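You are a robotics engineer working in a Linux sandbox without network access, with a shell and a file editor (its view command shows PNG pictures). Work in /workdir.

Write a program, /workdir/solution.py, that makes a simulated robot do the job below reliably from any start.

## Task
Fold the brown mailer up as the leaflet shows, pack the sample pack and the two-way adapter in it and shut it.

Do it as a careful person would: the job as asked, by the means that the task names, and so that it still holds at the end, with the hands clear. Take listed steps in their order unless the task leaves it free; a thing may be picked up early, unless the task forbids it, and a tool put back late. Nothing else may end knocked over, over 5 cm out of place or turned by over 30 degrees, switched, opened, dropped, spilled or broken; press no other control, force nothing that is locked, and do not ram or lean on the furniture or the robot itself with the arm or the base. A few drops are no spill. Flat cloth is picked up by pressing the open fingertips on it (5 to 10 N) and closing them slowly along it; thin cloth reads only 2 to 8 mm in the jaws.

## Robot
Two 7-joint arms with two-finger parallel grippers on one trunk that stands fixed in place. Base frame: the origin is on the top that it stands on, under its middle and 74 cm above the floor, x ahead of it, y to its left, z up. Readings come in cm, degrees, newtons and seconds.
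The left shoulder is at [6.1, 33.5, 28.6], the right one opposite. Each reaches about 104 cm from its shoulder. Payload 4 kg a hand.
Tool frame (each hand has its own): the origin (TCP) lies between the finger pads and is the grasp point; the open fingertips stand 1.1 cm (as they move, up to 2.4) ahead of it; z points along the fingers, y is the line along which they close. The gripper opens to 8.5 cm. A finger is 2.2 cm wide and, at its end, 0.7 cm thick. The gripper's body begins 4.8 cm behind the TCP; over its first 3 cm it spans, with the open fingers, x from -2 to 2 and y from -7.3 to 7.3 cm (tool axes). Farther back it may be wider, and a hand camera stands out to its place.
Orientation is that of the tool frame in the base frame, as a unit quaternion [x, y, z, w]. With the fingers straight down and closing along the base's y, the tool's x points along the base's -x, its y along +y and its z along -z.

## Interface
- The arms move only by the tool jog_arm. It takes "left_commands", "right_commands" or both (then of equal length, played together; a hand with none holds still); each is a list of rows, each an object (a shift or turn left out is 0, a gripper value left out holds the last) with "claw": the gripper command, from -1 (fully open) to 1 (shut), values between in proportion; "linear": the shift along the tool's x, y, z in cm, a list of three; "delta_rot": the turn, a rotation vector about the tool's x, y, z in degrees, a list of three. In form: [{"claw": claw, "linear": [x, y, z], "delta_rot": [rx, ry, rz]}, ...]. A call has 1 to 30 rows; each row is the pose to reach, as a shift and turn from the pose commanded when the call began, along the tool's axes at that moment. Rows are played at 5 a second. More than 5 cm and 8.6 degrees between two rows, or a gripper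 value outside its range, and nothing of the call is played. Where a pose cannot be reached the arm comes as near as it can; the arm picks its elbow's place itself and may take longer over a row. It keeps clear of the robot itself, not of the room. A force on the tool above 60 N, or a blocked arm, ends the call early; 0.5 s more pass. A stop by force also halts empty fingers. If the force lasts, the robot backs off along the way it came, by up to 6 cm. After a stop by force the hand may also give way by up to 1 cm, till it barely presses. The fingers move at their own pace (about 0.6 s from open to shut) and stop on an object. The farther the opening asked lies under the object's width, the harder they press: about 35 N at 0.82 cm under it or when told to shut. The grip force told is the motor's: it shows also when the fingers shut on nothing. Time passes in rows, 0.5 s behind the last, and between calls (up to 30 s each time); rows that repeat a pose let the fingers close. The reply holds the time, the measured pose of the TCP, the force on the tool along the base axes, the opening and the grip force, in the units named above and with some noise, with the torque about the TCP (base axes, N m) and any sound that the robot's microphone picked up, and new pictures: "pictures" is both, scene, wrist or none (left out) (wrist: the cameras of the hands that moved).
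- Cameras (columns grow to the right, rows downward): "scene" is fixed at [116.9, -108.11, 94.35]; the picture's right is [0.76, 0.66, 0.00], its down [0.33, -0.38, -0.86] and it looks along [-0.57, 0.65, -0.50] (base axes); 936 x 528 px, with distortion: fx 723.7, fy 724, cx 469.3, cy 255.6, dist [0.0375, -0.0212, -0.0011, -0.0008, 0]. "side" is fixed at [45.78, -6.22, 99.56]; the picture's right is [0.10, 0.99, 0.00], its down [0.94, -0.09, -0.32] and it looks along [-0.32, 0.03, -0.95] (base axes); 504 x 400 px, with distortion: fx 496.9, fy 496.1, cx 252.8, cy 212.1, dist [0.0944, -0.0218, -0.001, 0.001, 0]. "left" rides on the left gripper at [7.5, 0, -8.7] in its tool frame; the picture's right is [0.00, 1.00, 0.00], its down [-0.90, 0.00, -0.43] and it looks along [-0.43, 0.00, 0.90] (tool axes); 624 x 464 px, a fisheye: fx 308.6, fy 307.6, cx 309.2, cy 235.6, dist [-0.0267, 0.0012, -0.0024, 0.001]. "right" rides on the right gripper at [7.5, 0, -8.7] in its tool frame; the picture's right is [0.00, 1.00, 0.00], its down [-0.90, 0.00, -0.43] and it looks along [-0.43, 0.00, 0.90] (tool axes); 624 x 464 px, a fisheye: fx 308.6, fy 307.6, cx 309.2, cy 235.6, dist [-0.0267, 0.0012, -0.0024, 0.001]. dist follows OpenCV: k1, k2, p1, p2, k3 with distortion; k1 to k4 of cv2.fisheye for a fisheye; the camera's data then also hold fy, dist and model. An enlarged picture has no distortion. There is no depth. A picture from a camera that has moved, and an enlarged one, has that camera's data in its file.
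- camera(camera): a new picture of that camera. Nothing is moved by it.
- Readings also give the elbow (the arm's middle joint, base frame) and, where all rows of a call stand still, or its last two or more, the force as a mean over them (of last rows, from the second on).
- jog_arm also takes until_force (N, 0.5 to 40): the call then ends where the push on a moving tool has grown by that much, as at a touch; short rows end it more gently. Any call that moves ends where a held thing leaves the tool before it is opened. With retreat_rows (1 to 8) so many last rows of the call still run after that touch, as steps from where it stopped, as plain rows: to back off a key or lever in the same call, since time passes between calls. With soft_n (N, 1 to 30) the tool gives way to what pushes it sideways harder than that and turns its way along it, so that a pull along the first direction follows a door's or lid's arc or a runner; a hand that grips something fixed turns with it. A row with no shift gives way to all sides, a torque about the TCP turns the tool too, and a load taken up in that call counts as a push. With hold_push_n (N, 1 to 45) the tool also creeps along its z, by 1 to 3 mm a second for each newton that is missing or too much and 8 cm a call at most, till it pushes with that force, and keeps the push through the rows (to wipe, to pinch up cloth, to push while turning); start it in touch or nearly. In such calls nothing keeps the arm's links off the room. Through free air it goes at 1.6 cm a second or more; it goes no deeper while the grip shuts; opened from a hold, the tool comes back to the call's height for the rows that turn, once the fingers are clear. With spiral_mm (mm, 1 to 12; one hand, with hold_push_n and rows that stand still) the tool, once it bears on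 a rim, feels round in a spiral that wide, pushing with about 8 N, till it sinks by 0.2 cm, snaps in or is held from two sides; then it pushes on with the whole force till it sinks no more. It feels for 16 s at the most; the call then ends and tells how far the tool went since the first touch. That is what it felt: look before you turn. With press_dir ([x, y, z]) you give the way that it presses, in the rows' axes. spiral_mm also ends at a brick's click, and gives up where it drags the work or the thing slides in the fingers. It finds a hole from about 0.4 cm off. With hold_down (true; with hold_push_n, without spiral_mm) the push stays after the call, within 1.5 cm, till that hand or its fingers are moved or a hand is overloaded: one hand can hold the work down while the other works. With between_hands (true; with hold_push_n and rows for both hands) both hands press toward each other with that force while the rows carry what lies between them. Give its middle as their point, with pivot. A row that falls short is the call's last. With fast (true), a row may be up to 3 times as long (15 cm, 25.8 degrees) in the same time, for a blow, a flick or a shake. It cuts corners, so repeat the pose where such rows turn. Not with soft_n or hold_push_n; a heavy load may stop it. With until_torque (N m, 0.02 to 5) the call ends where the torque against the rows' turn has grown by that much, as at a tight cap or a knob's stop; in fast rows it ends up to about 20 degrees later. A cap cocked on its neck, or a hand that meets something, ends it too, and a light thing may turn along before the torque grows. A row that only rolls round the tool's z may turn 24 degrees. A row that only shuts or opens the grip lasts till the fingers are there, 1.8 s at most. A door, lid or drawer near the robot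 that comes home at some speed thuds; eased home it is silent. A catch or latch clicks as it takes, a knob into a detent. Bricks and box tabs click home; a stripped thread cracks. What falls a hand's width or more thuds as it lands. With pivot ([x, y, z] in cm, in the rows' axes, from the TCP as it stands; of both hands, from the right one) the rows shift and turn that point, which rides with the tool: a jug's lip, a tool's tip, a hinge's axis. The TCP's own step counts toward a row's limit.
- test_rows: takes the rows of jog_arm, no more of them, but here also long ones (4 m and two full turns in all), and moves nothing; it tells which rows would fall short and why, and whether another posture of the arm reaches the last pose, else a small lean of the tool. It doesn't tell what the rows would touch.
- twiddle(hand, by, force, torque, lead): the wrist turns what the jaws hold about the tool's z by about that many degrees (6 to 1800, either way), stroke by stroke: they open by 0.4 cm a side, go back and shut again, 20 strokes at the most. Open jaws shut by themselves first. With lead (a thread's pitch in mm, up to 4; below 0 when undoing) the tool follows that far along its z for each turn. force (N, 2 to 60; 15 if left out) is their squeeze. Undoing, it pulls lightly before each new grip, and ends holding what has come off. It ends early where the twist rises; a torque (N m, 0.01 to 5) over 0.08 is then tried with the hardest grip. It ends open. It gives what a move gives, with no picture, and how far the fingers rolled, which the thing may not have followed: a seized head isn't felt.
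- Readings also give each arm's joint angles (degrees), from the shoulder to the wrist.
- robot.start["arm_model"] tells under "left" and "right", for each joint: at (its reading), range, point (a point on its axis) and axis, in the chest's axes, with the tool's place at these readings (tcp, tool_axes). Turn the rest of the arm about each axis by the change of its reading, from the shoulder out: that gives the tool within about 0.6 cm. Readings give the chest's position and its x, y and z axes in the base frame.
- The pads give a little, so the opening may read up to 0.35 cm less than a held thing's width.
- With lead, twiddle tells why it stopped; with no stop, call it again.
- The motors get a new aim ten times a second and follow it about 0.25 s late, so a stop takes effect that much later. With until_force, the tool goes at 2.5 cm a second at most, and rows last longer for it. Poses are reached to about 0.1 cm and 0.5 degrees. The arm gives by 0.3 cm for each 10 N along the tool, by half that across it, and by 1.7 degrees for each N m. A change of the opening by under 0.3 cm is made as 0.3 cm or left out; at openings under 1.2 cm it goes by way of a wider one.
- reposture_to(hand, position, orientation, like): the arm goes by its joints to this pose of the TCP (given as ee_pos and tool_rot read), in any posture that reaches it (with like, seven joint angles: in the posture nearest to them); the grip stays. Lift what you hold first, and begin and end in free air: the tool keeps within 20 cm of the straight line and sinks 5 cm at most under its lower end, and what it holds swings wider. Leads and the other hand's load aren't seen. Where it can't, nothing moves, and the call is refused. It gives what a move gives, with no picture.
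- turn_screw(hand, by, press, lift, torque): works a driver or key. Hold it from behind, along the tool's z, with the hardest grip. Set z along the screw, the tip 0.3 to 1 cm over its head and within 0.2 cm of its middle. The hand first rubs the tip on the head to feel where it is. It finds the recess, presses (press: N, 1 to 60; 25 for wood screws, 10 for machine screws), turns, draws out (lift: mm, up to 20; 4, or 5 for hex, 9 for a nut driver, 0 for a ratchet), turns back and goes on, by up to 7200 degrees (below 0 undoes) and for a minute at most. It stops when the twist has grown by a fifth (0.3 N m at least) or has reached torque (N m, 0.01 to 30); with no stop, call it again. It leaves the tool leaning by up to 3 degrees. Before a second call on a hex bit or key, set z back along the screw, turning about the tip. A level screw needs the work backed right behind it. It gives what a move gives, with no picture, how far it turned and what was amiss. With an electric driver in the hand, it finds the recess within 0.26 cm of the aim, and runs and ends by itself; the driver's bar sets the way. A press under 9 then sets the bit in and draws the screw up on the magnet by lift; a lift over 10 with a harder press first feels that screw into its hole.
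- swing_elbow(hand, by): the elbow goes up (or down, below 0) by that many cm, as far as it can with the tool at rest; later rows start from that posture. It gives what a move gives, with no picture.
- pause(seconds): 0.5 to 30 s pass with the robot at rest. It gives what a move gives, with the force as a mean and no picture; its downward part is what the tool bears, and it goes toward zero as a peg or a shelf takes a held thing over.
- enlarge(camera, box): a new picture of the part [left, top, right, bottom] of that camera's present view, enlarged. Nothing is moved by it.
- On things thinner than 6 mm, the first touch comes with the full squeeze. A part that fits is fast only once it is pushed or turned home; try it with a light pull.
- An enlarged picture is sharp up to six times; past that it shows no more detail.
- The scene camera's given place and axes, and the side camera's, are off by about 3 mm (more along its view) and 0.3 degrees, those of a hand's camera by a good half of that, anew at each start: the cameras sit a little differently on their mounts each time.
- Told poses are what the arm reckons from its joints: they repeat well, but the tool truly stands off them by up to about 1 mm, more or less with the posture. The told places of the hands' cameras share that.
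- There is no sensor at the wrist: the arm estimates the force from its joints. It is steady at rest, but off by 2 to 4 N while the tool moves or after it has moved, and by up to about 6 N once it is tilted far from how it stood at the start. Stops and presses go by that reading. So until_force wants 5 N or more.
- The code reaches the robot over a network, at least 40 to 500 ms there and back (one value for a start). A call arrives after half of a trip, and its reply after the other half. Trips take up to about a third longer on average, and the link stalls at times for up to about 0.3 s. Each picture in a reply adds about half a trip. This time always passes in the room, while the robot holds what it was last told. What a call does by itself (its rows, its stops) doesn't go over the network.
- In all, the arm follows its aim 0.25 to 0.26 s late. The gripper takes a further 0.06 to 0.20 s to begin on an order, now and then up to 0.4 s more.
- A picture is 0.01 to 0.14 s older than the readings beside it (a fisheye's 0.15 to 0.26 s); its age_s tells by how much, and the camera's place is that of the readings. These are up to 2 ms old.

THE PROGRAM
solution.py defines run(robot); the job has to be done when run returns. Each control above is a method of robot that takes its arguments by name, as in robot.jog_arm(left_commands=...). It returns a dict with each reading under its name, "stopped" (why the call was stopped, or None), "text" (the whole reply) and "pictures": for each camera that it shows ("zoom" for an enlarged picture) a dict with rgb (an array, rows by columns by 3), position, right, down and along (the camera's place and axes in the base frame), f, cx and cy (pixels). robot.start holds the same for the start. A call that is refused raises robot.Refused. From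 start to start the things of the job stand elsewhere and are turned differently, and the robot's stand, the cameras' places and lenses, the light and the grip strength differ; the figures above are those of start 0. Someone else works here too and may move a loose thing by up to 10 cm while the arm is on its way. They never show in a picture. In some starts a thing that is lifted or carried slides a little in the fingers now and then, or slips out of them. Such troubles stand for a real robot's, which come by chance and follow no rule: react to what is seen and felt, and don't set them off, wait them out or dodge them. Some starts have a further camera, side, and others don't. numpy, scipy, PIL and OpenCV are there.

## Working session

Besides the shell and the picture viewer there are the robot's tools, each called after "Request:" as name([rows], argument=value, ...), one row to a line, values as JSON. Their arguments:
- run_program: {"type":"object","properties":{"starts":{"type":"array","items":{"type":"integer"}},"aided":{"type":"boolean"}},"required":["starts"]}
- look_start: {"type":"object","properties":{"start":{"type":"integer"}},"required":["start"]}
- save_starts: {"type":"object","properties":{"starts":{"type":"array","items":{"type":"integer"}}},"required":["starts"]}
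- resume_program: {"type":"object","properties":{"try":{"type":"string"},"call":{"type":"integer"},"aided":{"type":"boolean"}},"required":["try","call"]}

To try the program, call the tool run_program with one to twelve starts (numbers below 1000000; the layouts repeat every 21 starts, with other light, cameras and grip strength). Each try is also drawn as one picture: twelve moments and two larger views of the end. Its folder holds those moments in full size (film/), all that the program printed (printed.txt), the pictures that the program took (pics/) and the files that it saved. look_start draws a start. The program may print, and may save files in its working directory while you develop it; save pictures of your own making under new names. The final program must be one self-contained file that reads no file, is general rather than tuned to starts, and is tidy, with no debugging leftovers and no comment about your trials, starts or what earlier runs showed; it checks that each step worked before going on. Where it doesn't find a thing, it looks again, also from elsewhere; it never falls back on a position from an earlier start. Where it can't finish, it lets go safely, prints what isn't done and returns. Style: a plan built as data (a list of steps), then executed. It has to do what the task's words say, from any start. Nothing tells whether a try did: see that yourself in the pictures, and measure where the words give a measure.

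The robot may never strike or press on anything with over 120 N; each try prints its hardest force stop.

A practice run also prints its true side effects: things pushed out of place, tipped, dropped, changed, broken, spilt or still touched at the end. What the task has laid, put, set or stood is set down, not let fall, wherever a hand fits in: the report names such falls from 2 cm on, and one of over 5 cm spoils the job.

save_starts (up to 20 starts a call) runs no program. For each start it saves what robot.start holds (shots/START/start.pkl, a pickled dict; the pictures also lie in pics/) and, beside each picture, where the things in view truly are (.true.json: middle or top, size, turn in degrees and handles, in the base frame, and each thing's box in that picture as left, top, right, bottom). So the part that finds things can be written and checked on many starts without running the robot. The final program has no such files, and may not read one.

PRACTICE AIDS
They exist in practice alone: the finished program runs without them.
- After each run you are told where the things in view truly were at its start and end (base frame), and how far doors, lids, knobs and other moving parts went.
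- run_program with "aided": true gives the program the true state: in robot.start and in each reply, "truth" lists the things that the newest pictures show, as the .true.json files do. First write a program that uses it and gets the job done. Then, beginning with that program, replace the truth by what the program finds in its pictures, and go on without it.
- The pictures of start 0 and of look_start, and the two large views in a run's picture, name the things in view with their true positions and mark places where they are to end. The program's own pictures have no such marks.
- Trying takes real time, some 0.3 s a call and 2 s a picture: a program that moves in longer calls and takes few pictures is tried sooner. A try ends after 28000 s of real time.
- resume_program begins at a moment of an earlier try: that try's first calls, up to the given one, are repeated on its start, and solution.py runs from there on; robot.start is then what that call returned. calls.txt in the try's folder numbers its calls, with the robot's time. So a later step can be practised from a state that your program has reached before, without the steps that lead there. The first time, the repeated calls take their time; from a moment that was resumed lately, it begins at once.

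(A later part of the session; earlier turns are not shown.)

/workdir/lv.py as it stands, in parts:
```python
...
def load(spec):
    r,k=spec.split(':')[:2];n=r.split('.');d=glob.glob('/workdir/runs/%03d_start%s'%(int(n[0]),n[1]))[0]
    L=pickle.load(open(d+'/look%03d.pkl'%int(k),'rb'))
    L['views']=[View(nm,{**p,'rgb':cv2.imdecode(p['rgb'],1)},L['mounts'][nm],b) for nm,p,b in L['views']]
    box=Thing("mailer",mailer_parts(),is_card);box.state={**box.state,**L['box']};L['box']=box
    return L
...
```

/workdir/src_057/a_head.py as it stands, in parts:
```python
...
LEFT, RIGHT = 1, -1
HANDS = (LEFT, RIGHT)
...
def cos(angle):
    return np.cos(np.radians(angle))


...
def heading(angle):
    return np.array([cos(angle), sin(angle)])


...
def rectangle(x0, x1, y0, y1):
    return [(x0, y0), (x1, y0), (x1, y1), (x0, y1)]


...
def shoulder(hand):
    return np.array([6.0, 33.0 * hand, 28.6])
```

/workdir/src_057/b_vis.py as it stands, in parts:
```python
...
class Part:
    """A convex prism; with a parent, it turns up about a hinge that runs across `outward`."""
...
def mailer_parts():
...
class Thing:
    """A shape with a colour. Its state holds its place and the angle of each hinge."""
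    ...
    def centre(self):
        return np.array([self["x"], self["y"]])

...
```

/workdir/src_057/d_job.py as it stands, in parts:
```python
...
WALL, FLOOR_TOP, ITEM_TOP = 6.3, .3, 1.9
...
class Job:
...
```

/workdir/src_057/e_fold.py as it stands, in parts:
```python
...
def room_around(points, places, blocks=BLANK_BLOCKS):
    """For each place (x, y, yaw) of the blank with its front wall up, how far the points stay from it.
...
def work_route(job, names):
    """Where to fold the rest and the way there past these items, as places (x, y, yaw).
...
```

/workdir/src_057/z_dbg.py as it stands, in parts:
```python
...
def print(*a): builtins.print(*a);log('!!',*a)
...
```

```bash
cd /workdir && python3 sm.py 57.228 s 5 17 | cut -c1-260
```

```text
== 5 fold the front wall up [[9, 2, 4], [89, 22, 53]] #63 t94
L 14 #66 raise_front s0.85 err -0.01,-0.07,-0.3 
L 15 #70 press_floor<hold_floor s0.91 err 0.02,-0.09,-0.3 
L 16 #75 press_floor<hold_floor s0.88 err -0.01,-0.06,-0.2 
. #77 t118 catch_edge<lift_flap LF(1,0,6)w0.0 
. #78 t120 catch_edge<lift_flap LF(3,1,5)w0.0 
. #79 t121 catch_edge<lift_flap LF(6,4,5)w0.0 
. #80 t122 catch_edge<lift_flap LF(8,6,4)w0.0 
. #81 t124 catch_edge<lift_flap LF(9,5,4)w0.0 
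. #82 t125 catch_edge<lift_flap LF(13,8,3)w0.0 
. #83 t129 lift_flap<raise_front LF(14,8,10)w0.0 fw=47
. #84 t131 lift_flap<raise_front fw=21
. #85 t135 crease_flap<raise_front LF(7,-0,17)w0.0 fw=144 feL=-17 feR=-17
. #87 t142 crease_flap<raise_front fw=85 feL=-12 feR=-12
L 17 #91 s0.91 err 0.02,-0.06,-0.0 
A fw 85.4 true 84.8
. #93 t154 crease_flap<raise_front LF(6,1,17)w0.0 fw=147 feL=-27 feR=-27
. #95 t162 crease_flap<raise_front fw=89 feL=-20 feR=-20
L 18 #99 s0.90 err 0.04,-0.02,0.0 
A fw 89.7 true 89.2
== 6 slide the mailer out to the work place [[-7, 2, -13], [89, 22, 53]] #101 t172
L 19 #104 carry_blank s0.87 err -0.02,-0.05,-0.0 
L 20 #109 carry_blank s0.78 err 0.04,-0.17,-0.1 
. #112 t188 carry_blank b@[25.9,16.1,0.2] 96/0
L 21 #118 carry_blank s0.87 err -0.06,-0.05,0.0 
== 7 lay the sample pack within reach [[-11, 2, -9], [88, 25, 49]] #118 t193
L 22 #121 is_amiss<make_room s0.85 err -0.07,-0.06,0.0 
I 23 sample pack None true ([20.2, -33.8, 1.0], 0.0)
I 24 sample pack None true ([20.2, -33.8, 1.0], 0.0)
I 25 sample pack 20.3,-33.9,0 s0.92 true ([20.2, -33.8, 1.0], 0.0)
== 8 lay the adapter within reach [[-2, 1, 1], [101, 36, 75]] #130 t217
L 26 #137 is_amiss<make_room s0.87 err -0.07,-0.05,0.0 
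I 27 adapter -1.0,48.0,113 s0.43 true ([-0.8, 46.9, 1.0], -67.0)
G adapter (1, 113, 28, [16.0, 48.0, 9.0, 0.0]) 1s
I 28 adapter -1.1,47.8,113 s0.62 true ([-0.8, 46.9, 1.0], -67.0)
I 29 adapter -1.0,47.8,114 s0.57 true ([-0.8, 46.9, 1.0], -67.0)
. #151 t249 pick<carry_aside t@[-0.7,47.1,1.1] -67/0
. #152 t250 pick<carry_aside t@[-0.7,47.1,3.1] -67/0
. #153 t255 follow<carry_aside t@[11.6,47.7,9.2] -159/8
. #154 t257 follow<carry_aside t@[14.9,48.1,9.3] 180/0
. #158 t260 set_down<carry_aside t@[15.3,48.1,9.3] -180/0
. #159 t263 set_down<carry_aside t@[15.2,48.0,5.0] -180/0
. #160 t265 set_down<carry_aside t@[15.2,48.0,2.5] 180/0
. #161 t267 set_down<carry_aside t@[15.3,48.0,1.0] 179/0
L 30 #167 is_amiss<make_room s0.85 err -0.08,-0.06,0.0 
I 31 adapter 16.0,47.9,-4 s0.61 true ([15.3, 48.0, 1.0], 179.0)
== 9 fold the first front ear in [[-3, 2, 0], [75, 21, 30]] #170 t275
L 32 #174 press_floor<hold_floor s0.86 err -0.05,-0.06,0.0 fw+5
L 33 #179 press_floor<hold_floor s0.80 err -0.07,-0.02,0.0 
. #181 t300 turn_front_ear<fold_front_ear fw=83 feL=148
. #183 t307 turn_front_ear<fold_front_ear fw=78 feL=85
L 34 #187 s0.77 err -0.03,-0.01,0.0 fw+10
A feL 86.2 true 85.2
== 10 fold the first back ear in [[25, 0, 28], [59, 41, -4]] #187 t309
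L 35 #190 hold_floor<fold_back_ear s0.77 err -0.02,-0.10,0.0 fw+9
. #191 t318 lift_flap<stand_back_ear b@[25.9,16.3,0.2] 96/0
. #193 t322 catch_edge<lift_flap LF(2,7,4)w0.0 
. #194 t323 catch_edge<lift_flap LF(2,10,5)w0.0 
. #195 t327 lift_flap<stand_back_ear LF(3,8,6)w0.0 beL=48
. #196 t329 lift_flap<stand_back_ear beL=21
. #197 t333 crease_flap<stand_back_ear beL=146
. #199 t340 crease_flap<stand_back_ear beL=84
L 36 #203 s0.87 err -0.03,-0.09,0.3 
A beL 86.6 true 84.5
== 11 fold the second front ear in [[26, 2, 30], [59, 41, -4]] #203 t343
L 37 #209 press_floor<hold_floor s0.86 err -0.09,-0.10,0.4 
L 38 #214 press_floor<hold_floor s0.85 err -0.10,-0.13,0.4 
. #216 t371 turn_front_ear<fold_front_ear fw=80 feR=145
. #218 t378 turn_front_ear<fold_front_ear feR=84
L 39 #222 s0.90 err -0.10,-0.15,0.3 
A feR 85.6 true 83.8
== 12 fold the second back ear in [[9, 34, 0], [80, 22, 36]] #222 t380
L 40 #225 hold_floor<fold_back_ear s0.88 err -0.10,-0.15,0.3 
. #227 t391 catch_edge<lift_flap RF(1,-0,6)w0.0 
. #228 t393 catch_edge<lift_flap RF(1,-4,8)w0.0 
. #229 t394 catch_edge<lift_flap RF(0,-5,8)w0.0 
. #230 t395 catch_edge<lift_flap RF(2,-7,9)w0.0 
. #231 t397 catch_edge<lift_flap RF(1,-9,9)w0.0 
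. #232 t401 lift_flap<stand_back_ear RF(0,-8,8)w0.0 beR=44
. #233 t403 lift_flap<stand_back_ear beR=19
. #234 t407 crease_flap<stand_back_ear beR=146
. #236 t414 crease_flap<stand_back_ear beR=84
L 41 #240 s0.89 err -0.03,-0.14,0.2 
A beR 85.4 true 84.5
== 13 set the front wall upright [[9, 34, 0], [82, 23, 40]] #240 t417
L 42 #243 hold_floor<true_front s0.90 err -0.03,-0.14,0.2 
L 43 #246 s0.90 err -0.03,-0.13,0.2 
A fw 78.7 true 78.7
. #248 t430 true_front RF(9,2,-2)w0.0 fw=83
L 44 #253 s0.89 err -0.10,-0.01,-0.3 
A fw 81.7 true 82.0
. #255 t443 true_front RF(10,2,0)w0.0 
L 45 #260 s0.90 err -0.08,-0.04,0.1 
A fw 82.6 true 82.7
. #262 t456 true_front RF(10,1,-2)w0.0 fw=85 feL=84 b@[25.7,16.3,0.2] 94/0
L 46 #267 s0.91 err -0.09,-0.08,0.1 
A fw 84.2 true 84.3
== 14 fold the back wall up [[9, 34, -1], [81, 22, 38]] #267 t461
L 47 #270 hold_floor<raise_back s0.90 err -0.09,-0.07,0.1 
L 48 #273 s0.91 err -0.09,-0.07,0.1 
A bw 0.4 true -0.0
. #276 t476 pinch<take_back_ear beR=90
. #277 t478 swing_back_wall<raise_back RF(-6,-1,-3)w0.3 fw=83 bw=42
L 49 #280 s0.95 err -0.04,-0.05,0.2 bw-3
A bw 37.7 true 41.5
. #281 t482 swing_back_wall<raise_back RF(-6,-8,22)w0.3 fw=77 bw=52 b@[25.9,16.3,0.4] 95/6
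L 50 #284 s0.48 err -0.44,-1.21,-1.7 fw+7 bw+9
A bw 56.3 true 51.7
. #285 t487 swing_back_wall<raise_back RF(-4,-6,14)w0.3 b@[25.9,16.3,0.2] 95/3
L 51 #288 s0.84 err -0.24,-0.40,-0.5 fw-4 bw+4
A bw 55.0 true 51.5
. #290 t494 clear<raise_back lid=-2
L 52 #293 s0.69 err -0.17,-0.01,-0.4 fw-5 bw+4
A bw 55.7 true 51.4
. #295 t501 take_back_ear<raise_back b@[26.1,16.3,0.3] 94/4
. #296 t504 pinch<take_back_ear beL=90
. #297 t506 let_go<raise_back RF(2,0,7)w3.0 bw=50 beR=85
. #299 t510 press_floor<raise_back fw=73
L 53 #302 press_floor<raise_back s0.71 err 0.00,-0.09,0.1 fw-4 bw+4
. #304 t516 press<press_floor bw=52
L 54 #307 press_floor<raise_back s0.46 err -0.30,0.04,-0.1
. #308 t522 swing_back_wall<raise_back bw=84 b@[26.2,16.5,0.2] 93/3
L 55 #311 s0.74 err -0.04,0.03,-0.2
A bw 86.3 true 84.4
. #312 t526 swing_back_wall<raise_back LF(-0,6,11)w0.3 
L 56 #315 s0.70 err 0.04,0.10,-0.2 fw-3 bw+3
A bw 87.2 true 84.4
. #316 t531 swing_back_wall<raise_back LF(-0,6,14)w0.3 b@[26.2,16.5,0.3] 93/5
L 57 #319 s0.50 err -0.11,-0.93,-0.8 fw+11 bw+4
A bw 88.3 true 84.2
. #320 t535 rise<clear b@[26.4,16.5,0.3] 93/6
== 15 bring the mailer before the robot [[14, 55, 10], [67, 20, 19]] #321 t539
L 58 #324 centre_box s0.70 err 0.02,-0.14,0.2 fw+11 bw+6
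. #327 t549 pinch<take_back_ear beR=89
. #328 t553 slide_held<centre_box LF(1,6,18)w0.3 RF(1,7,1)w0.3 bw=83 feL=85 b@[25.5,0.4,0.4] 91/6
L 59 #331 centre_box s0.57 err -0.00,-0.38,-0.1 fw+11 bw+5
. #332 t558 let_go<centre_box beR=85
== 16 roll the first side wall in [[31, 57, 2], [43, 7, 12]] #334 t564
L 60 #340 side_state<roll_side s0.65 err 0.03,-0.16,-0.5 fw+8 bw+6
L 61 #343 s0.66 err 0.05,-0.17,-0.5 fw+6 bw+6
A feR 86.0 true 83.2
. #344 t575 raise_side<roll_side b@[25.7,0.3,0.4] 92/5
. #345 t577 raise_side<roll_side LF(2,4,18)w0.3 OL=6 b@[25.7,0.3,1.4] 92/8
. #347 t580 raise_side<roll_side LF(2,4,18)w0.3 OL=2 OR=12 TR=7 IR=6 b@[25.6,0.3,0.5] 91/5
. #349 t586 raise_side<roll_side feR=89 beR=89 OR=87 TR=4 IR=4
. #350 t590 bend_over<roll_side feR=104 beR=110 OR=92 TR=60 IR=22
. #351 t593 bend_over<roll_side feR=96 beR=89 OR=89 TR=63
. #352 t595 squeeze_side<roll_side OR=90 TR=50 IR=60
. #353 t597 squeeze_side<roll_side RF(0,1,6)w5.0 feR=92 TR=41 IR=89
. #354 t598 squeeze_side<roll_side RF(-2,6,16)w4.3 feR=89 TR=35 IR=104
. #355 t600 squeeze_side<roll_side RF(-4,5,20)w4.2 bw=81 TR=30 IR=110 b@[25.6,0.2,0.3] 91/5
. #356 t602 squeeze_side<roll_side RF(-4,10,16)w3.8 IR=112
. #357 t604 squeeze_side<roll_side RF(-2,10,11)w3.4 TR=33
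. #358 t605 squeeze_side<roll_side RF(-2,13,11)w3.0 TR=35 IR=114 b@[25.7,0.0,0.3] 91/4
. #359 t607 squeeze_side<roll_side RF(-2,14,9)w2.7 bw=79 feL=84 TR=38
. #360 t608 squeeze_side<roll_side RF(0,10,8)w2.5 TR=40
. #361 t610 squeeze_side<roll_side RF(0,8,7)w2.3 TR=44
!! Trouble with 'roll the first side wall in': the side flap is not between the fingers.
. #362 t613 let_go<back_off feL=82 IR=106 b@[25.7,0.0,0.3] 89/4
. #363 t614 let_go<back_off feR=84 beR=85 OR=50 TR=33 IR=68
. #364 t618 retire<back_off fw=79
L 62 #370 side_state<roll_side s0.73 err 0.06,-0.11,-0.2 fw-3 bw+5
. #371 t623 swing_back_wall<roll_side LF(0,4,27)w0.3 b@[25.6,0.0,0.5] 89/7
L 63 #374 s0.59 err 0.10,-0.09,-0.3 fw-5 bw+8
A bw 87.4 true 78.4
. #375 t631 gather_side<roll_side bw=77 beL=88
. #376 t636 gather_side<roll_side feR=89 beR=89 OR=89 TR=37 IR=77 b@[25.8,-0.1,0.4] 89/7
. #377 t638 squeeze_side<roll_side TR=31 IR=100
. #378 t639 squeeze_side<roll_side RF(1,1,7)w4.1 TR=38 IR=107
. #379 t641 squeeze_side<roll_side RF(-2,0,11)w3.9 IR=109
. #380 t642 squeeze_side<roll_side RF(-1,3,9)w3.2 IR=114
. #381 t644 squeeze_side<roll_side RF(-1,5,9)w3.0 feL=80 TR=40
. #382 t646 squeeze_side<roll_side RF(-0,5,7)w2.4 TR=43 IR=116
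. #383 t648 squeeze_side<roll_side RF(2,4,5)w1.9 bw=79 TR=47
. #384 t649 squeeze_side<roll_side RF(1,3,5)w1.8 TR=50
. #385 t651 squeeze_side<roll_side OR=90 TR=54 IR=123
. #386 t652 seat_tabs<roll_side RF(-3,-6,23)w0.9 bw=81 TR=58
. #387 t654 seat_tabs<roll_side RF(-3,-5,24)w0.9 IR=121
. #388 t655 seat_tabs<roll_side RF(0,-4,8)w0.9 
. #389 t657 seat_tabs<roll_side TR=55
. #390 t659 seat_tabs<roll_side TR=51 IR=115
. #391 t661 seat_tabs<roll_side feR=84 beR=85 OR=54 TR=34 IR=74
. #392 t662 seat_tabs<roll_side RF(0,1,6)w0.0 bw=79 beR=88 TR=36 IR=80
. #393 t664 press<seat_tabs beR=96 OR=58 TR=31 IR=84
. #394 t666 rise<seat_tabs beR=85 OR=54 IR=81
. #395 t669 clear<seat_tabs fw=83 IR=72
L 64 #401 side_state<roll_side s0.69 err 0.14,0.18,-0.6 fw-5 bw+7
!! Trouble with 'roll the first side wall in': the side wall has sprung open.
. #402 t675 retire<back_off b@[25.9,-0.2,0.4] 87/6
. #404 t680 untbw=77
. #406 t693 untbeL=86
L 65 #412 side_state<roll_side s0.68 err 0.19,0.19,-0.2 fw-4 bw+7
. #413 t698 swing_back_wall<roll_side LF(1,4,26)w0.3 fw=85 bw=75 feL=78 b@[26.0,-0.3,0.5] 87/9
L 66 #416 s0.41 err 0.26,0.39,-0.2 fw-6 bw+12
A bw 84.1 true 73.7
. #417 t703 swing_back_wall<roll_side LF(-4,6,35)w0.3 fw=88 bw=71 b@[26.1,-0.3,0.6] 87/12
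L 67 #420 s0.52 err 0.28,0.47,0.3 fw-8 bw+15
A bw 81.4 true 69.4
. #421 t708 swing_back_wall<roll_side LF(-5,7,49)w0.3 fw=90 bw=67 b@[26.2,-0.3,0.7] 87/18
L 68 #424 s0.45 err 0.72,0.43,1.8 fw-7 bw+20
A bw 85.8 true 66.5
. #425 t715 gather_side<roll_side bw=64 feL=77 feR=88 OR=49 TR=33 IR=74 b@[26.5,-0.4,0.6] 86/17
. #426 t719 gather_side<roll_side beR=92 OR=90 TR=27 IR=90 b@[26.7,-0.4,0.6] 86/17
. #427 t721 squeeze_side<roll_side RF(-2,4,18)w5.3 feR=94 TR=22 IR=100
. #428 t722 squeeze_side<roll_side RF(-7,2,35)w5.3 feR=101 TR=18 IR=106 b@[26.8,-0.5,0.5] 87/15
. #429 t724 squeeze_side<roll_side RF(-6,4,42)w5.2 
. #430 t725 squeeze_side<roll_side RF(-5,12,41)w5.2 feR=94
. #431 t727 squeeze_side<roll_side RF(-2,14,34)w5.2 feR=90 beR=90 b@[27.0,-0.5,0.4] 87/15
. #432 t728 squeeze_side<roll_side RF(-2,17,30)w5.0 IR=108
. #433 t730 squeeze_side<roll_side RF(-2,18,26)w5.1 
. #434 t731 squeeze_side<roll_side RF(-0,17,26)w5.1 
. #435 t733 squeeze_side<roll_side RF(-0,16,26)w5.0 b@[27.1,-0.7,0.4] 87/15
!! Trouble with 'roll the first side wall in': the side flap is not between the fingers.
. #436 t736 let_go<back_off RF(-0,14,21)w7.9 IR=105
. #437 t737 let_go<back_off beR=88 OR=88 TR=29 IR=85
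. #438 t740 retire<back_off TR=31 IR=80
. #440 t745 untfw=92 IR=79
. #442 t759 untfeL=75 beL=85 OL=0 OR=85 IR=76 b@[27.1,-0.7,0.4] 85/16
L 69 #448 side_state<roll_side s0.14 err -0.08,0.69,2.7 fw-8 bw+21
!! Trouble with 'roll the first side wall in': the mailer does not look as it should.
. #449 t765 retire<back_off IR=72
. #450 t768 let_go<back_off LF(11,1,29)w2.9 bw=44 lid=0 beR=84 b@[27.4,-0.7,0.5] 87/22
. #451 t769 let_go<back_off fw=82 bw=42 OR=50 b@[31.1,0.2,-0.3] 80/9
. #452 t775 retire<back_off feR=84 b@[30.5,0.9,1.9] 84/17
FAILED roll the first side wall in
END 
```

```bash
cd /workdir && ls runs | tail -12; ls runs/*057*228* 2>/dev/null | head -20; cat sm.py; cat lv.py
```

```text
056_start219
056_start220
056_start221
056_start224
056_start226
056_start227
057_start211
057_start219
057_start224
057_start226
057_start227
057_start228
calls.txt
film
film.png
log.txt
look001.pkl
look002.pkl
look003.pkl
look004.pkl
look005.pkl
look006.pkl
look007.pkl
look008.pkl
look009.pkl
look010.pkl
look011.pkl
look012.pkl
look013.pkl
look014.pkl
look015.pkl
look016.pkl
import sys,glob,re
"""sm.py RUN.. : short summary; sm.py RUN s FROM [TO]: log of steps"""
a=sys.argv[1:]
def lines(n): n=n.split('.');f=glob.glob('runs/%03d_start%s'%(int(n[0]),n[1] if n[1:] else '*'))[0];return f,open(f+'/log.txt').read().split('\n')
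clean=lambda l:re.sub(r' (fe|be|T|I|W|O)[LR][-+]\d+','',l).replace('<_angle','').replace('angle ','')
if len(a)>1 and a[1]=='s':
    st=-1
    for l in lines(a[0])[1]:
        if l.startswith('== '): st=int(l.split()[1])
        if int(a[2])<=st<=int(a[-1]) and l: print(clean(l)[:200])
else:
  if not a: a=[sorted(glob.glob('runs/*'))[-1][5:8]]
  a=[d[5:8]+'.'+d[14:] for n in a for d in sorted(glob.glob('runs/%03d_*'%int(n)))]
  for n in a:
    f,L=lines(n);out=[];st=0;worst=(0,'');smin=(1,'');A=[];roll=[]
    for l in L:
        w=l.split()
        if l.startswith('== '): st=w[1]
        elif l.startswith(('!!','*','FAILED','DONE')): out.append(f'  [{st}] '+l[:210])
        elif l.startswith('E '): A.append('E'+w[1])
        elif l.startswith('A '): A.append(f"{w[1]}{float(w[2]):.0f}"+(f"({w[4]})" if w[4]!='None' and abs(float(w[2])-float(w[4]))>2.5 else ''))
        elif l.startswith('L '):
            smin=min(smin,(float(w[4][1:]),w[1]))
            if w[5]=='err': e=[float(x) for x in w[6].split(',')];worst=max(worst,(round((e[0]**2+e[1]**2)**.5,2),w[1]))
        elif l.startswith('I ') and 'None true' in l: A.append('lost:'+w[2]+w[1])
        if 'click' in l: A.append('CLICK'*l.count('click'))
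    print(f[5:],'worst err',worst,'min support',smin);print('  '+' '.join(A).replace('CLICK','!'));print('\n'.join(out[:14]+out[14:][-2:]))
"""lv.py RUN.START:LOOK[:item] ... -> pics/a.png crops round the item (or whole views)"""
import sys,glob,pickle,cv2,numpy as np
exec(''.join(open(f).read() for f in sorted(glob.glob('/workdir/src/[a-y]_*.py'))))
def load(spec):
    r,k=spec.split(':')[:2];n=r.split('.');d=glob.glob('/workdir/runs/%03d_start%s'%(int(n[0]),n[1]))[0]
    L=pickle.load(open(d+'/look%03d.pkl'%int(k),'rb'))
    L['views']=[View(nm,{**p,'rgb':cv2.imdecode(p['rgb'],1)},L['mounts'][nm],b) for nm,p,b in L['views']]
    box=Thing("mailer",mailer_parts(),is_card);box.state={**box.state,**L['box']};L['box']=box
    return L
if __name__=='__main__':
    rows=[]
    for s in sys.argv[1:]:
        L=load(s);nm={'s':'sample pack','t':'two-way adapter','b':'brown mailer'}[s.split(':')[2]];row=[]
        c=np.array(L['truth'][nm]['centre'],float)
        for v in L['views'][:4]:
            u,w=v.pixels(c[None]);u,w=int(u[0]),int(w[0]);r=int((9 if nm[0]!='b' else 22)*v.picture['f']/np.linalg.norm(c-v.origin))
            im=cv2.warpAffine(v.picture['rgb'],np.float32([[110/r,0,110-u*110/r],[0,110/r,110-w*110/r]]),(220,220))
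            cv2.putText(im,s+' '+v.name+str(int(v.past(L['box']).sees(c[None]+[0,0,1])[0])),(2,12),0,.4,(255,255,0));row.append(im)
        rows.append(np.hstack(row+[np.zeros((220,220,3),np.uint8)]*(3-len(row)))[:,:660])
    if len(rows)%2: rows.append(rows[0]*0)
    cv2.imwrite('/workdir/pics/a.png',np.vstack([np.hstack(rows[i:i+2]) for i in range(0,len(rows),2)])[...,::-1])
```

```bash
cd /workdir && ls -d runs/*_start18 runs/*_start123 runs/*_start144 runs/*_start228; for r in $(ls -d runs/*_start123 runs/*_start144 | tail -4); do n=${r:5:3}; s=${r:14}; python3 sm.py $n.$s; done; tail -5 runs/057_start228/printed.txt
```

```text
runs/044_start18
runs/045_start18
runs/046_start123
runs/049_start144
runs/051_start144
runs/052_start144
runs/057_start228
Trouble with 'roll the first side wall in': the side flap is not between the fingers.
Trouble with 'roll the first side wall in': the side wall has sprung open.
Trouble with 'roll the first side wall in': the side flap is not between the fingers.
Trouble with 'roll the first side wall in': the mailer does not look as it should.Traceback (most recent call last):
  File "/workdir/sm.py", line 13, in <module>
    a=[d[5:8]+'.'+d[14:] for n in a for d in sorted(glob.glob('runs/%03d_*'%int(n)))]
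                                                                            ~~~^^^
ValueError: invalid literal for int() with base 10: '046.123'
Traceback (most recent call last):
  File "/workdir/sm.py", line 13, in <module>
    a=[d[5:8]+'.'+d[14:] for n in a for d in sorted(glob.glob('runs/%03d_*'%int(n)))]
                                                                            ~~~^^^
ValueError: invalid literal for int() with base 10: '049.144'
Traceback (most recent call last):
  File "/workdir/sm.py", line 13, in <module>
    a=[d[5:8]+'.'+d[14:] for n in a for d in sorted(glob.glob('runs/%03d_*'%int(n)))]
                                                                            ~~~^^^
ValueError: invalid literal for int() with base 10: '051.144'
Traceback (most recent call last):
  File "/workdir/sm.py", line 13, in <module>
    a=[d[5:8]+'.'+d[14:] for n in a for d in sorted(glob.glob('runs/%03d_*'%int(n)))]
                                                                            ~~~^^^
ValueError: invalid literal for int() with base 10: '052.144'
```

View /workdir/runs/057_start228/film.png

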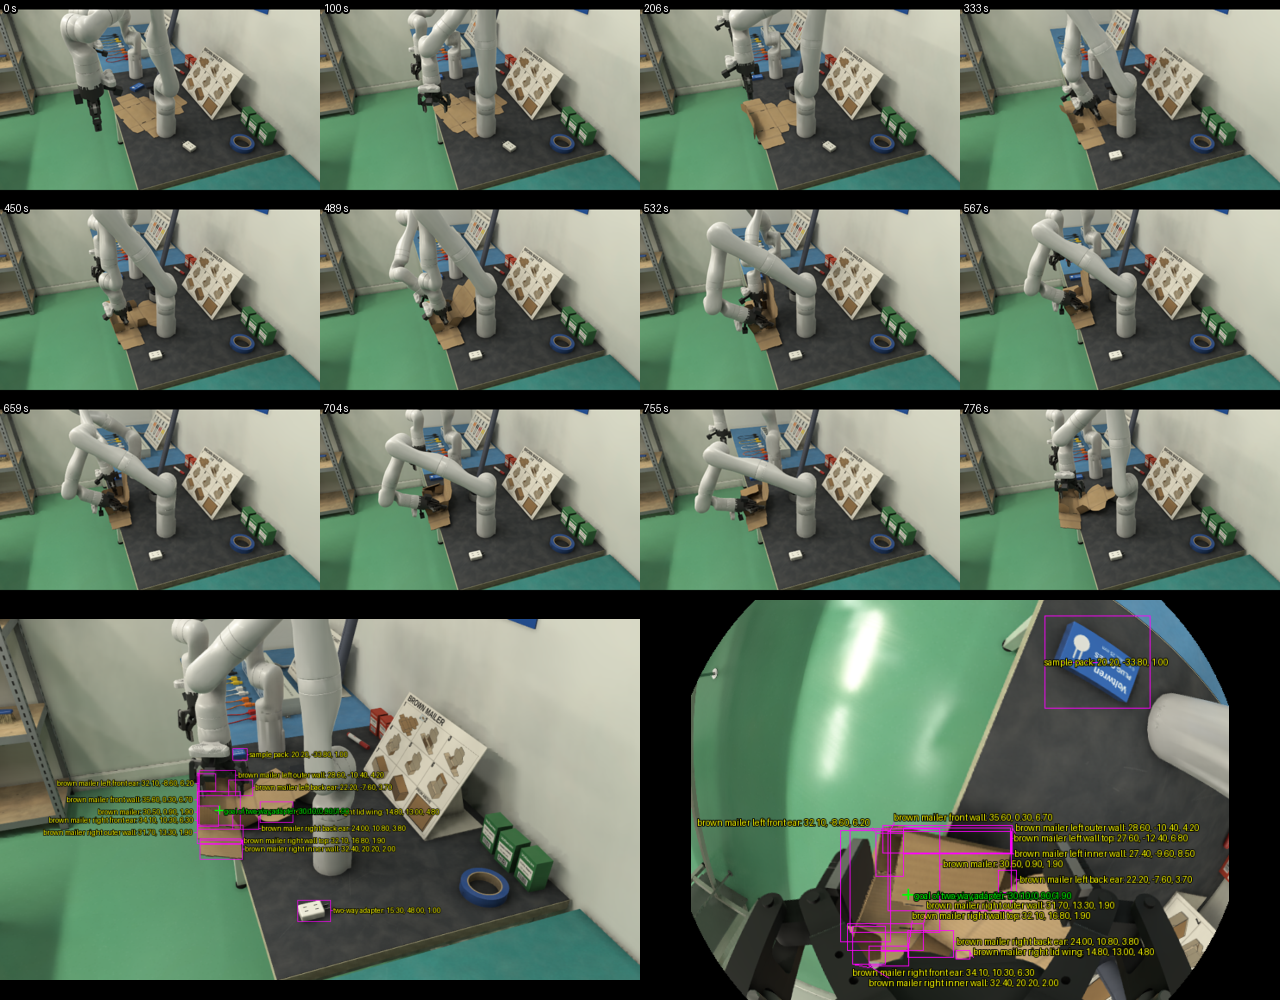

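```bash
cd /workdir && python3 sm.py 52 | grep -A12 start144; python3 sm.py 52.144 s 7 15 | cut -c1-170
```

```text
052_start144 worst err (0.32, '11') min support (0.85, '4')
  lid0 lid64 lid49 tk62 lid90 tk90
```

```bash
cd /workdir && python3 - <<'E'
import pickle
e=pickle.load(open('edges.pkl','rb'));print(e)
E
for d in runs/05[3-7]_*; do echo $d $(grep -m1 '^E ' $d/log.txt | cut -c1-8) $(grep -A40 '== 6 slide' $d/log.txt | grep -m1 -o 'carry_blank.*b@[^ ]* [0-9-]*' | grep -o 'b@.*'); done
```

```text
{0: (np.float64(0.0), np.float64(38.0)), 1: (np.float64(1.0), np.float64(38.0)), 2: (np.float64(0.0), np.float64(43.0)), 3: (np.float64(0.0), np.float64(37.5)), 4: (np.float64(0.0), np.float64(42.5)), 5: (np.float64(0.0), np.float64(37.5)), 6: (np.float64(1.0), np.float64(34.0)), 7: (np.float64(0.0), np.float64(42.5)), 8: (np.float64(0.0), np.float64(38.5)), 9: (np.float64(0.0), np.float64(38.0)), 10: (np.float64(0.0), np.float64(37.5)), 11: (np.float64(0.0), np.float64(38.0)), 12: (np.float64(179.0), np.float64(8.5)), 13: (np.float64(0.0), np.float64(37.5)), 14: (np.float64(0.0), np.float64(38.0)), 15: (np.float64(0.0), np.float64(32.5)), 16: (np.float64(1.0), np.float64(38.0)), 17: (np.float64(-1.0), np.float64(38.0)), 18: (np.float64(0.0), np.float64(28.5)), 19: (np.float64(0.0), np.float64(43.0))}
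runs/053_start117 E 28.8 e b@[26.7,-8.9,0.2] 114
runs/053_start126 E 37.8 e b@[35.0,-0.1,0.2] 90
runs/053_start131 E 37.8 e b@[34.9,0.1,0.2] 90
runs/053_start133 E 42.6 e b@[35.0,0.0,0.2] 90
runs/053_start134 E 37.8 e b@[35.1,4.2,0.2] 87
runs/053_start153 E 32.8 e b@[29.8,6.0,0.2] 75
runs/054_start117
runs/055_start117
runs/056_start212 E 42.8 e b@[35.0,0.2,0.2] 93
runs/056_start214 E 42.8 e b@[35.1,0.1,0.2] 90
runs/056_start219 E 38.0 e b@[34.7,0.1,0.2] 90
runs/056_start220 E 37.8 e b@[35.0,0.0,0.2] 90
runs/056_start221 E 37.8 e b@[35.0,0.0,0.2] 90
runs/056_start224 E 37.6 e b@[34.9,0.0,0.2] 90
runs/056_start226 E 37.8 e b@[35.1,0.0,0.2] 90
runs/056_start227 E 37.8 e b@[34.9,-2.0,0.2] 88
runs/057_start211 E 37.8 e b@[35.0,0.0,0.2] 90
runs/057_start219 E 38.0 e b@[34.9,0.1,0.2] 90
runs/057_start224 E 37.6 e b@[20.6,-4.5,0.2] 119
runs/057_start226 E 37.8 e b@[35.1,0.0,0.2] 90
runs/057_start227 E 37.8 e b@[34.7,-2.1,0.2] 93
runs/057_start228 E 27.8 e b@[25.9,16.1,0.2] 96
```

```bash
cd /workdir && python3 sm.py 49.144 s 4 13 | cut -c1-150 | grep -v catch_edge | head -90; head -3 runs/051_start144/log.txt; head -3 runs/052_start144/log.txt
```

```text
== 4 slide the mailer out to the work place #108 t123
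L 17 #112 carry_blank s0.87 err -0.11,-0.06,-0.1 
L 18 #118 carry_blank s0.87 err -0.03,-0.16,-0.2 
. #121 t136 carry_blank b@[26.0,-8.8,0.2] 114/0
L 19 #128 carry_blank s0.88 err -0.09,-0.09,0.1 
== 5 lay the sample pack within reach #128 t142
L 20 #132 is_amiss<make_room s0.88 err -0.10,-0.11,0.1 
I 21 sample pack 20.0,-36.0,-0 s0.73 true ([20.1, -35.8, 1.0], 0.0)
== 6 lay the adapter within reach #136 t142
L 22 #140 is_amiss<make_room s0.88 err -0.10,-0.11,0.2 
I 23 adapter -1.4,47.6,113 s0.72 true ([-0.8, 46.9, 1.0], -67.0)
G adapter (1, 113, 20, [22.0, 46.0, 9.0, 0.0]) 1s
I 24 adapter -1.1,47.7,113 s0.53 true ([-0.8, 46.9, 1.0], -67.0)
I 25 adapter -1.1,47.8,114 s0.55 true ([-0.8, 46.9, 1.0], -67.0)
. #155 t165 pick<carry_aside t@[-0.8,47.0,3.1] -67/0
. #156 t169 follow<carry_aside t@[10.6,46.3,1.0] -126/0 LEFT
!! Trouble with 'lay the adapter within reach': stopped in row 16 (left hand): the held thing left the tool; the commanded pose is now the measured on
L 26 #164 is_amiss<make_room s0.90 err -0.13,-0.10,0.2 
I 27 adapter 10.8,47.1,54 s0.60 true ([10.6, 46.3, 1.0], -126.0)
. test left (row 9: joint 1 at its end (1 is at the shoulder); short by 5.3 cm and 4.0 degrees;
. test left (row 8: joint 1 at its end (1 is at the shoulder); short by 1.5 cm and 1.0 degrees;
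. test left (row 8: joint 1 at its end (1 is at the shoulder); short by 2.6 cm and 3.0 degrees;
. test left (row 8: joint 1 at its end (1 is at the shoulder); short by 3.7 cm and 4.0 degrees;
G adapter None 3s
I 28 adapter 11.0,46.9,54 s0.46 true ([10.6, 46.3, 1.0], -126.0)
I 29 adapter 10.8,47.1,54 s0.61 true ([10.6, 46.3, 1.0], -126.0)
. test left (row 10: joint 1 at its end (1 is at the shoulder); short by 5.3 cm and 3.0 degrees;
. test left (row 8: joint 1 at its end (1 is at the shoulder); short by 1.5 cm and 1.0 degrees;
. test left (row 8: joint 1 at its end (1 is at the shoulder); short by 2.6 cm and 2.0 degrees;
. test left (row 8: joint 1 at its end (1 is at the shoulder); short by 3.7 cm and 4.0 degrees;
G adapter None 3s
L 30 #198 is_amiss<make_room s0.90 err -0.13,-0.10,0.2 
I 31 adapter 10.8,47.1,54 s0.62 true ([10.6, 46.3, 1.0], -126.0)
!! Trouble with 'lay the adapter within reach': the adapter is still in the way.
L 32 #208 is_amiss<make_room s0.90 err -0.10,-0.09,0.2 
I 33 adapter 10.8,47.1,54 s0.64 true ([10.6, 46.3, 1.0], -126.0)
. test left (row 10: joint 1 at its end (1 is at the shoulder); short by 5.2 cm and 4.0 degrees;
. test left (row 8: joint 1 at its end (1 is at the shoulder); short by 1.4 cm and 1.0 degrees;
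. test left (row 8: joint 1 at its end (1 is at the shoulder); short by 2.5 cm and 2.0 degrees;
. test left (row 8: joint 1 at its end (1 is at the shoulder); short by 3.7 cm and 4.0 degrees;
G adapter None 3s
I 34 adapter 11.0,47.0,54 s0.53 true ([10.6, 46.3, 1.0], -126.0)
I 35 adapter 10.8,47.1,55 s0.61 true ([10.6, 46.3, 1.0], -126.0)
. test left (row 9: joint 1 at its end (1 is at the shoulder); short by 5.4 cm and 4.0 degrees;
. test left (row 8: joint 1 at its end (1 is at the shoulder); short by 1.7 cm and 1.0 degrees;
. test left (row 8: joint 1 at its end (1 is at the shoulder); short by 2.7 cm and 3.0 degrees;
. test left (row 8: joint 1 at its end (1 is at the shoulder); short by 3.8 cm and 4.0 degrees;
G adapter None 3s
L 36 #242 is_amiss<make_room s0.91 err -0.12,-0.10,0.2 
I 37 adapter 10.8,47.1,55 s0.65 true ([10.6, 46.3, 1.0], -126.0)
!! Trouble with 'lay the adapter within reach': the adapter is still in the way.
== 7 fold the first front ear in #250 t244
L 38 #255 press_floor<hold_floor s0.88 err -0.20,-0.11,0.4 
L 39 #261 press_floor<hold_floor s0.87 err -0.12,-0.07,0.2 
. #263 t262 turn_front_ear<fold_front_ear feR=151
. #265 t269 turn_front_ear<fold_front_ear fw=82 feR=87
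L 40 #270 s0.91 err -0.12,-0.00,0.2 
A feR 87.1 true 87.2
== 8 fold the first back ear in #270 t270
L 41 #274 hold_floor<fold_back_ear s0.91 err -0.11,-0.01,0.2 
. #276 t279 lift_flap<fold_back_ear RF(-1,-3,7)w0.0 
. #277 t280 lift_flap<fold_back_ear RF(4,-12,8)w0.0 
. #278 t284 lift_flap<fold_back_ear RF(2,-11,8)w0.0 beR=47
. #279 t286 lift_flap<fold_back_ear beR=20
. #280 t290 crease_flap<fold_back_ear beR=146
. #282 t296 crease_flap<fold_back_ear beR=84
L 42 #287 s0.91 err -0.09,-0.01,0.1 
A beR 84.8 true 83.8
== 9 fold the second front ear in #287 t300
L 43 #294 press_floor<hold_floor s0.89 err 0.00,-0.03,0.0 
L 44 #300 press_floor<hold_floor s0.88 err -0.03,-0.03,0.1 
. #302 t323 turn_front_ear<fold_front_ear feL=148
. #304 t330 turn_front_ear<fold_front_ear fw=79 feL=85
L 45 #309 s0.90 err -0.08,-0.04,0.2 
A feL 86.8 true 84.9
== 10 fold the second back ear in #309 t331
L 46 #313 hold_floor<fold_back_ear s0.90 err -0.05,-0.02,0.1 
. #315 t338 lift_flap<fold_back_ear LF(-2,-0,6)w0.0 
. #316 t340 lift_flap<fold_back_ear LF(-5,8,9)w0.0 
. #317 t344 lift_flap<fold_back_ear LF(-4,8,8)w0.0 beL=45
. #318 t345 lift_flap<fold_back_ear beL=19
. #319 t349 crease_flap<fold_back_ear beL=146
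. #321 t356 crease_flap<fold_back_ear beL=84
L 47 #326 s0.89 err -0.04,-0.03,0.2
A beL 87.1 true 84.0
== 11 set the front wall upright #326 t358
L 48 #330 hold_floor<true_front s0.89 err -0.03,-0.04,0.2
L 49 #334 s0.89 err -0.03,-0.05,0.2
A fw 79.3 true 79.3
. #336 t367 true_front fw=88
== 0 experiment 49.144:19:0
X ([-95, -63, -64, 124, -53, 94, -23], [8.0, -5.0, 47.0]) ([64, 7, 35, 127, -5, 48, -95], [9.0, -28.0, 70.0])
. test left (row 6: joint 1 at its end (1 is at the shoulder); short by 1.5 cm and 1.0 degrees;
== 0 experiment 49.144:19:0
. #571 t622 untangle<experiment fw=89 bw=90 OL=90 TL=93 IL=86 OR=90 TR=94 IR=85 b@[21.7,0.2,0.2] 90/0 s@[21.6,-3.1,1.3] 2/0 t@[10.6,46.3,1.0] -126/0
L 1 #577 experiment<run s0.88 err 0.14,-0.04,-0.0 TL-3 IL+4 TR-4 IR+5
```

```bash
cd /workdir && python3 sm.py 57.228 s 0 4 | cut -c1-150
```

```text
== 0 find the mailer [[-18, 14, 24], [50, 27, -1]] #0 t0
. #4 t7 survey b@[13.9,12.7,0.2] 106/0 s@[9.3,-15.4,1.0] 31/0 t@[-0.8,46.9,1.0] -67/0
I 1 sample pack 9.3,-15.5,31 s0.87 true ([9.3, -15.4, 1.0], 31.0)
I 2 adapter -0.9,48.0,112 s0.47 true ([-0.8, 46.9, 1.0], -67.0)
E 27.8 err -0.01,-0.08,-0.3 
== 1 stand a back ear up as a handle [[-1, 2, -6], [68, 17, 25]] #16 t29
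== 2 turn the mailer round [[-1, 2, -6], [68, 17, 25]] #16 t29
== 3 lay the sample pack out of the way [[-1, 2, -6], [68, 17, 25]] #16 t29
L 4 #19 is_amiss<make_room s0.85 err -0.00,-0.07,-0.3 
I 5 sample pack 9.2,-15.5,31 s0.76 true ([9.3, -15.4, 1.0], 31.0)
G sample pack (-1, 31, 28, [20.0, -34.0, 9.0, 0.0]) 3s
I 6 sample pack 9.2,-15.5,31 s0.77 true ([9.3, -15.4, 1.0], 31.0)
I 7 sample pack 9.2,-15.6,31 s0.77 true ([9.3, -15.4, 1.0], 31.0)
. #33 t50 pick<carry_aside s@[9.5,-15.4,1.3] 31/0
. #34 t51 pick<carry_aside s@[9.6,-15.4,3.4] 31/0
. #35 t54 follow<carry_aside s@[20.2,-34.1,9.4] 0/0
. #39 t58 set_down<carry_aside s@[20.1,-33.8,9.4] 0/0
. #40 t61 set_down<carry_aside s@[20.1,-33.8,3.9] 0/0
. #41 t64 set_down<carry_aside s@[20.1,-33.8,1.3] 0/1
. #42 t65 set_down<carry_aside s@[20.2,-33.8,1.0] 0/0
L 8 #48 is_amiss<make_room s0.87 err 0.01,-0.06,-0.2 
I 9 sample pack None true ([20.2, -33.8, 1.0], 0.0)
I 10 sample pack None true ([20.2, -33.8, 1.0], 0.0)
I 11 sample pack 20.2,-33.9,0 s0.91 true ([20.2, -33.8, 1.0], 0.0)
== 4 lay the adapter out of the way [[9, 2, 4], [89, 22, 53]] #57 t94
L 12 #60 is_amiss<make_room s0.86 err -0.01,-0.07,-0.3 
I 13 adapter -1.0,48.0,112 s0.44 true ([-0.8, 46.9, 1.0], -67.0)
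```

```bash
cd /workdir && cat > t18.py <<'E'
import sys,glob,pickle,numpy as np,types
exec(''.join(open(f).read() for f in sorted(glob.glob('/workdir/src/[a-y]_*.py'))))
def mkjob(spec):
    r,st=spec.split(':');n=r.split('.');d=glob.glob('/workdir/runs/%03d_start%s'%(int(n[0]),n[1]))[0]
    s=pickle.load(open(d+'/state%02d.pkl'%int(st),'rb'))
    job=Job.__new__(Job);job.box=Thing("mailer", mailer_parts(), is_card);job.box.state=s['box']
    job.items={"sample pack": Thing("sample pack", {"body": Part(rectangle(-4.5, 4.5, -2.5, 2.5), ITEM_TOP)}, is_blue),
            "adapter": Thing("adapter", {"body": Part(rectangle(-2.7, 2.7, -2, 2), ITEM_TOP)}, is_white)}
    for k,v in s['items'].items(): job.items[k].state=v
    for k in('edge','table_end','backdrop','lead','found','folds','holds'): setattr(job,k,s[k])
    return job
if __name__=='__main__':
    for spec in sys.argv[1:]:
        job=mkjob(spec)
        print(spec,'E',job.edge,{k:v.centre.round(1) for k,v in job.items.items()})
        for names in (job.found,set()):
            for e in (0,.7,-.7):
                job.edge+=e;print('  ',len(names),'%.1f'%job.edge,np.round(work_route(job,names),1).tolist());job.edge-=e
E
python3 t18.py 57.228:6 53.117:6 53.153:6
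```

```text
57.228:6 E 27.799999999999944 {'sample pack': array([ 20.2, -33.9]), 'adapter': array([-1., 48.])}
   2 27.8 [[13.9, 12.8, 106.0], [19.9, 14.4, 101.0], [25.8, 16.0, 96.0]]
   2 28.5 [[13.9, 12.8, 106.0], [20.2, 1.9, 110.0], [26.5, -9.0, 114.0]]
   2 27.1 [[13.9, 12.8, 106.0], [19.5, 11.4, 86.0], [25.1, 10.0, 66.0]]
   0 27.8 [[13.9, 12.8, 106.0], [19.9, 14.4, 101.0], [25.8, 16.0, 96.0]]
   0 28.5 [[13.9, 12.8, 106.0], [20.2, 1.9, 110.0], [26.5, -9.0, 114.0]]
   0 27.1 [[13.9, 12.8, 106.0], [19.5, 1.4, 110.0], [25.1, -10.0, 114.0]]
53.117:6 E 28.79999999999989 {'sample pack': array([23.2, 41.3]), 'adapter': array([0., 0.])}
   1 28.8 [[24.3, 4.2, 90.2], [25.6, -2.4, 102.1], [26.8, -9.0, 114.0]]
   1 29.5 [[24.3, 4.2, 90.2], [25.4, 6.6, 78.1], [26.5, 9.0, 66.0]]
   1 28.1 [[24.3, 4.2, 90.2], [25.6, 5.7, 82.9], [26.1, 9.0, 66.0]]
   0 28.8 [[24.3, 4.2, 90.2], [25.6, -2.4, 102.1], [26.8, -9.0, 114.0]]
   0 29.5 [[24.3, 4.2, 90.2], [25.4, 6.6, 78.1], [26.5, 9.0, 66.0]]
   0 28.1 [[24.3, 4.2, 90.2], [25.6, 5.7, 82.9], [26.1, 9.0, 66.0]]
53.153:6 E 32.799999999999926 {'sample pack': array([  1.2, -21. ]), 'adapter': array([27.2, 38.1])}
   2 32.8 [[15.5, 6.3, 88.0], [22.6, 6.2, 81.5], [29.8, 6.0, 75.0]]
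   2 33.5 [[15.5, 6.3, 88.0], [23.0, 5.2, 80.0], [30.5, 4.0, 72.0]]
   2 32.1 [[15.5, 6.3, 88.0], [22.3, 8.2, 80.0], [29.1, 10.0, 72.0]]
   0 32.8 [[15.5, 6.3, 88.0], [22.6, 0.2, 96.5], [29.8, -6.0, 105.0]]
   0 33.5 [[15.5, 6.3, 88.0], [23.0, 5.2, 80.0], [30.5, 4.0, 72.0]]
   0 32.1 [[15.5, 6.3, 88.0], [22.3, 8.2, 80.0], [29.1, 10.0, 72.0]]
```

```bash
cd /workdir && grep -m1 '^E ' runs/049_start144/log.txt; cat > t19.py <<'E'
from t18 import *
job=mkjob('57.228:6')
for E in (27.6,27.8,28.0):
  job.edge=E
  farthest = min(job.edge - 2, 35)
  goals = np.array([(x, y, yaw) for x in farthest - np.arange(4) for y in np.arange(-18, 19) for yaw in np.arange(60, 121, 3)], float)
  bases = np.array([(0, 0), shoulder(LEFT)[:2], shoulder(RIGHT)[:2]])
  c1 = 50 * np.maximum(5.4 - room_around(bases, goals), 0)
  c2 = 5 * np.maximum(goals[:, 0] + 5 * abs(cos(goals[:, 2])) + 1.5 - job.edge, 0)
  c3 = .1 * abs(goals[:, 1]) + .005 * (goals[:, 2] - 90) ** 2 + .3 * (farthest - goals[:, 0])
  c4=0
  for hand in HANDS:
        ear = goals[:, :2] + hand * 14 * heading(goals[:, 2]).T + 9 * heading(goals[:, 2] + 90).T
        c4 = c4+.1 * np.maximum(26 - np.linalg.norm(ear - shoulder(hand)[:2], axis=1), 0) ** 2
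  c=c1+c2+c3+c4
  print(E)
  for i in np.argsort(c)[:24:2]: print(goals[i],np.round([c[i],c1[i],c2[i],c3[i],c4[i]],1),room_around(bases,goals[i:i+1]).round(1))
E
python3 t19.py
```

```text
E 28.0 err -0.06,-0.01,-0.2 
27.6
[ 25.6 -10.  114. ] [25.5  8.   7.7  3.9  6. ] [5.2]
[ 24.6  -9.  117. ] [27.3 13.   3.8  4.8  5.6] [5.1]
[ 23.6  -8.  120. ] [28.6 17.5  0.   5.9  5.2] [5.1]
[25.6  8.  63. ] [29.6 12.5  8.8  4.4  3.8] [5.2]
[ 25.6 -16.   84. ] [32.7  5.3  0.1  1.8 25.5] [5.3]
[ 25.6  -9.  114. ] [35.1 18.3  7.7  3.8  5.4] [5.]
[ 23.6  -9.  117. ] [36.3 24.1  0.   5.1  7.1] [4.9]
[ 25.6  -7.  120. ] [39.9 22.2 10.   5.2  2.5] [5.]
[25.6 10.  69. ] [41.3 24.5  6.5  3.2  7.1] [4.9]
[24.6  7.  60. ] [45.8 31.9  5.   5.5  3.5] [4.8]
[ 24.6 -10.  114. ] [46.  31.7  2.7  4.2  7.5] [4.8]
[ 24.6  -8.  117. ] [48.8 35.2  3.8  4.7  5. ] [4.7]
27.8
[25.8  8.  63. ] [24.8  7.9  8.8  4.4  3.6] [5.2]
[25.8 16.  96. ] [28.   1.2  0.1  1.8 24.9] [5.4]
[25.8 10.  66. ] [29.3 12.1  7.7  3.9  5.7] [5.2]
[ 25.8  -9.  114. ] [30.8 14.2  7.7  3.8  5.1] [5.1]
[ 23.8  -9.  117. ] [31.3 19.4  0.   5.1  6.8] [5.]
[ 24.8  -9.  117. ] [31.6 17.5  3.8  4.8  5.4] [5.]
[ 23.8  -8.  120. ] [33.3 22.5  0.   5.9  5. ] [5.]
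[25.8 10.  69. ] [37.4 20.9  6.5  3.2  6.8] [5.]
[24.8  7.  60. ] [40.6 26.9  5.   5.5  3.2] [4.9]
[24.8 10.  66. ] [40.9 26.8  2.7  4.2  7.2] [4.9]
[25.8 15.  93. ] [42.  18.   0.   1.5 22.4] [5.]
[ 25.8  -7.  120. ] [43.4 25.9 10.   5.2  2.3] [4.9]
28.0
[26.  8. 63.] [20.1  3.4  8.8  4.4  3.4] [5.3]
[24.  9. 63.] [26.  14.4  0.   5.1  6.5] [5.1]
[ 26.  -9. 114.] [26.4 10.1  7.7  3.8  4.9] [5.2]
[ 26. -16.  84.] [26.5  0.3  0.1  1.8 24.4] [5.4]
[ 26. -10. 114.] [33.1 16.2  7.7  3.9  5.4] [5.1]
[26. 10. 69.] [33.5 17.3  6.5  3.2  6.5] [5.1]
[26. 15. 93.] [33.9 10.5  0.   1.5 21.9] [5.2]
[ 25. -10. 114.] [35.4 21.7  2.7  4.2  6.8] [5.]
[25.  7. 60.] [35.4 21.9  5.   5.5  3. ] [5.]
[ 25.  -9. 117.] [35.9 22.1  3.8  4.8  5.1] [5.]
[ 24.  -8. 120.] [38.1 27.5  0.   5.9  4.7] [4.9]
[25.  8. 63.] [39.2 26.1  3.8  4.7  4.5] [4.9]
```

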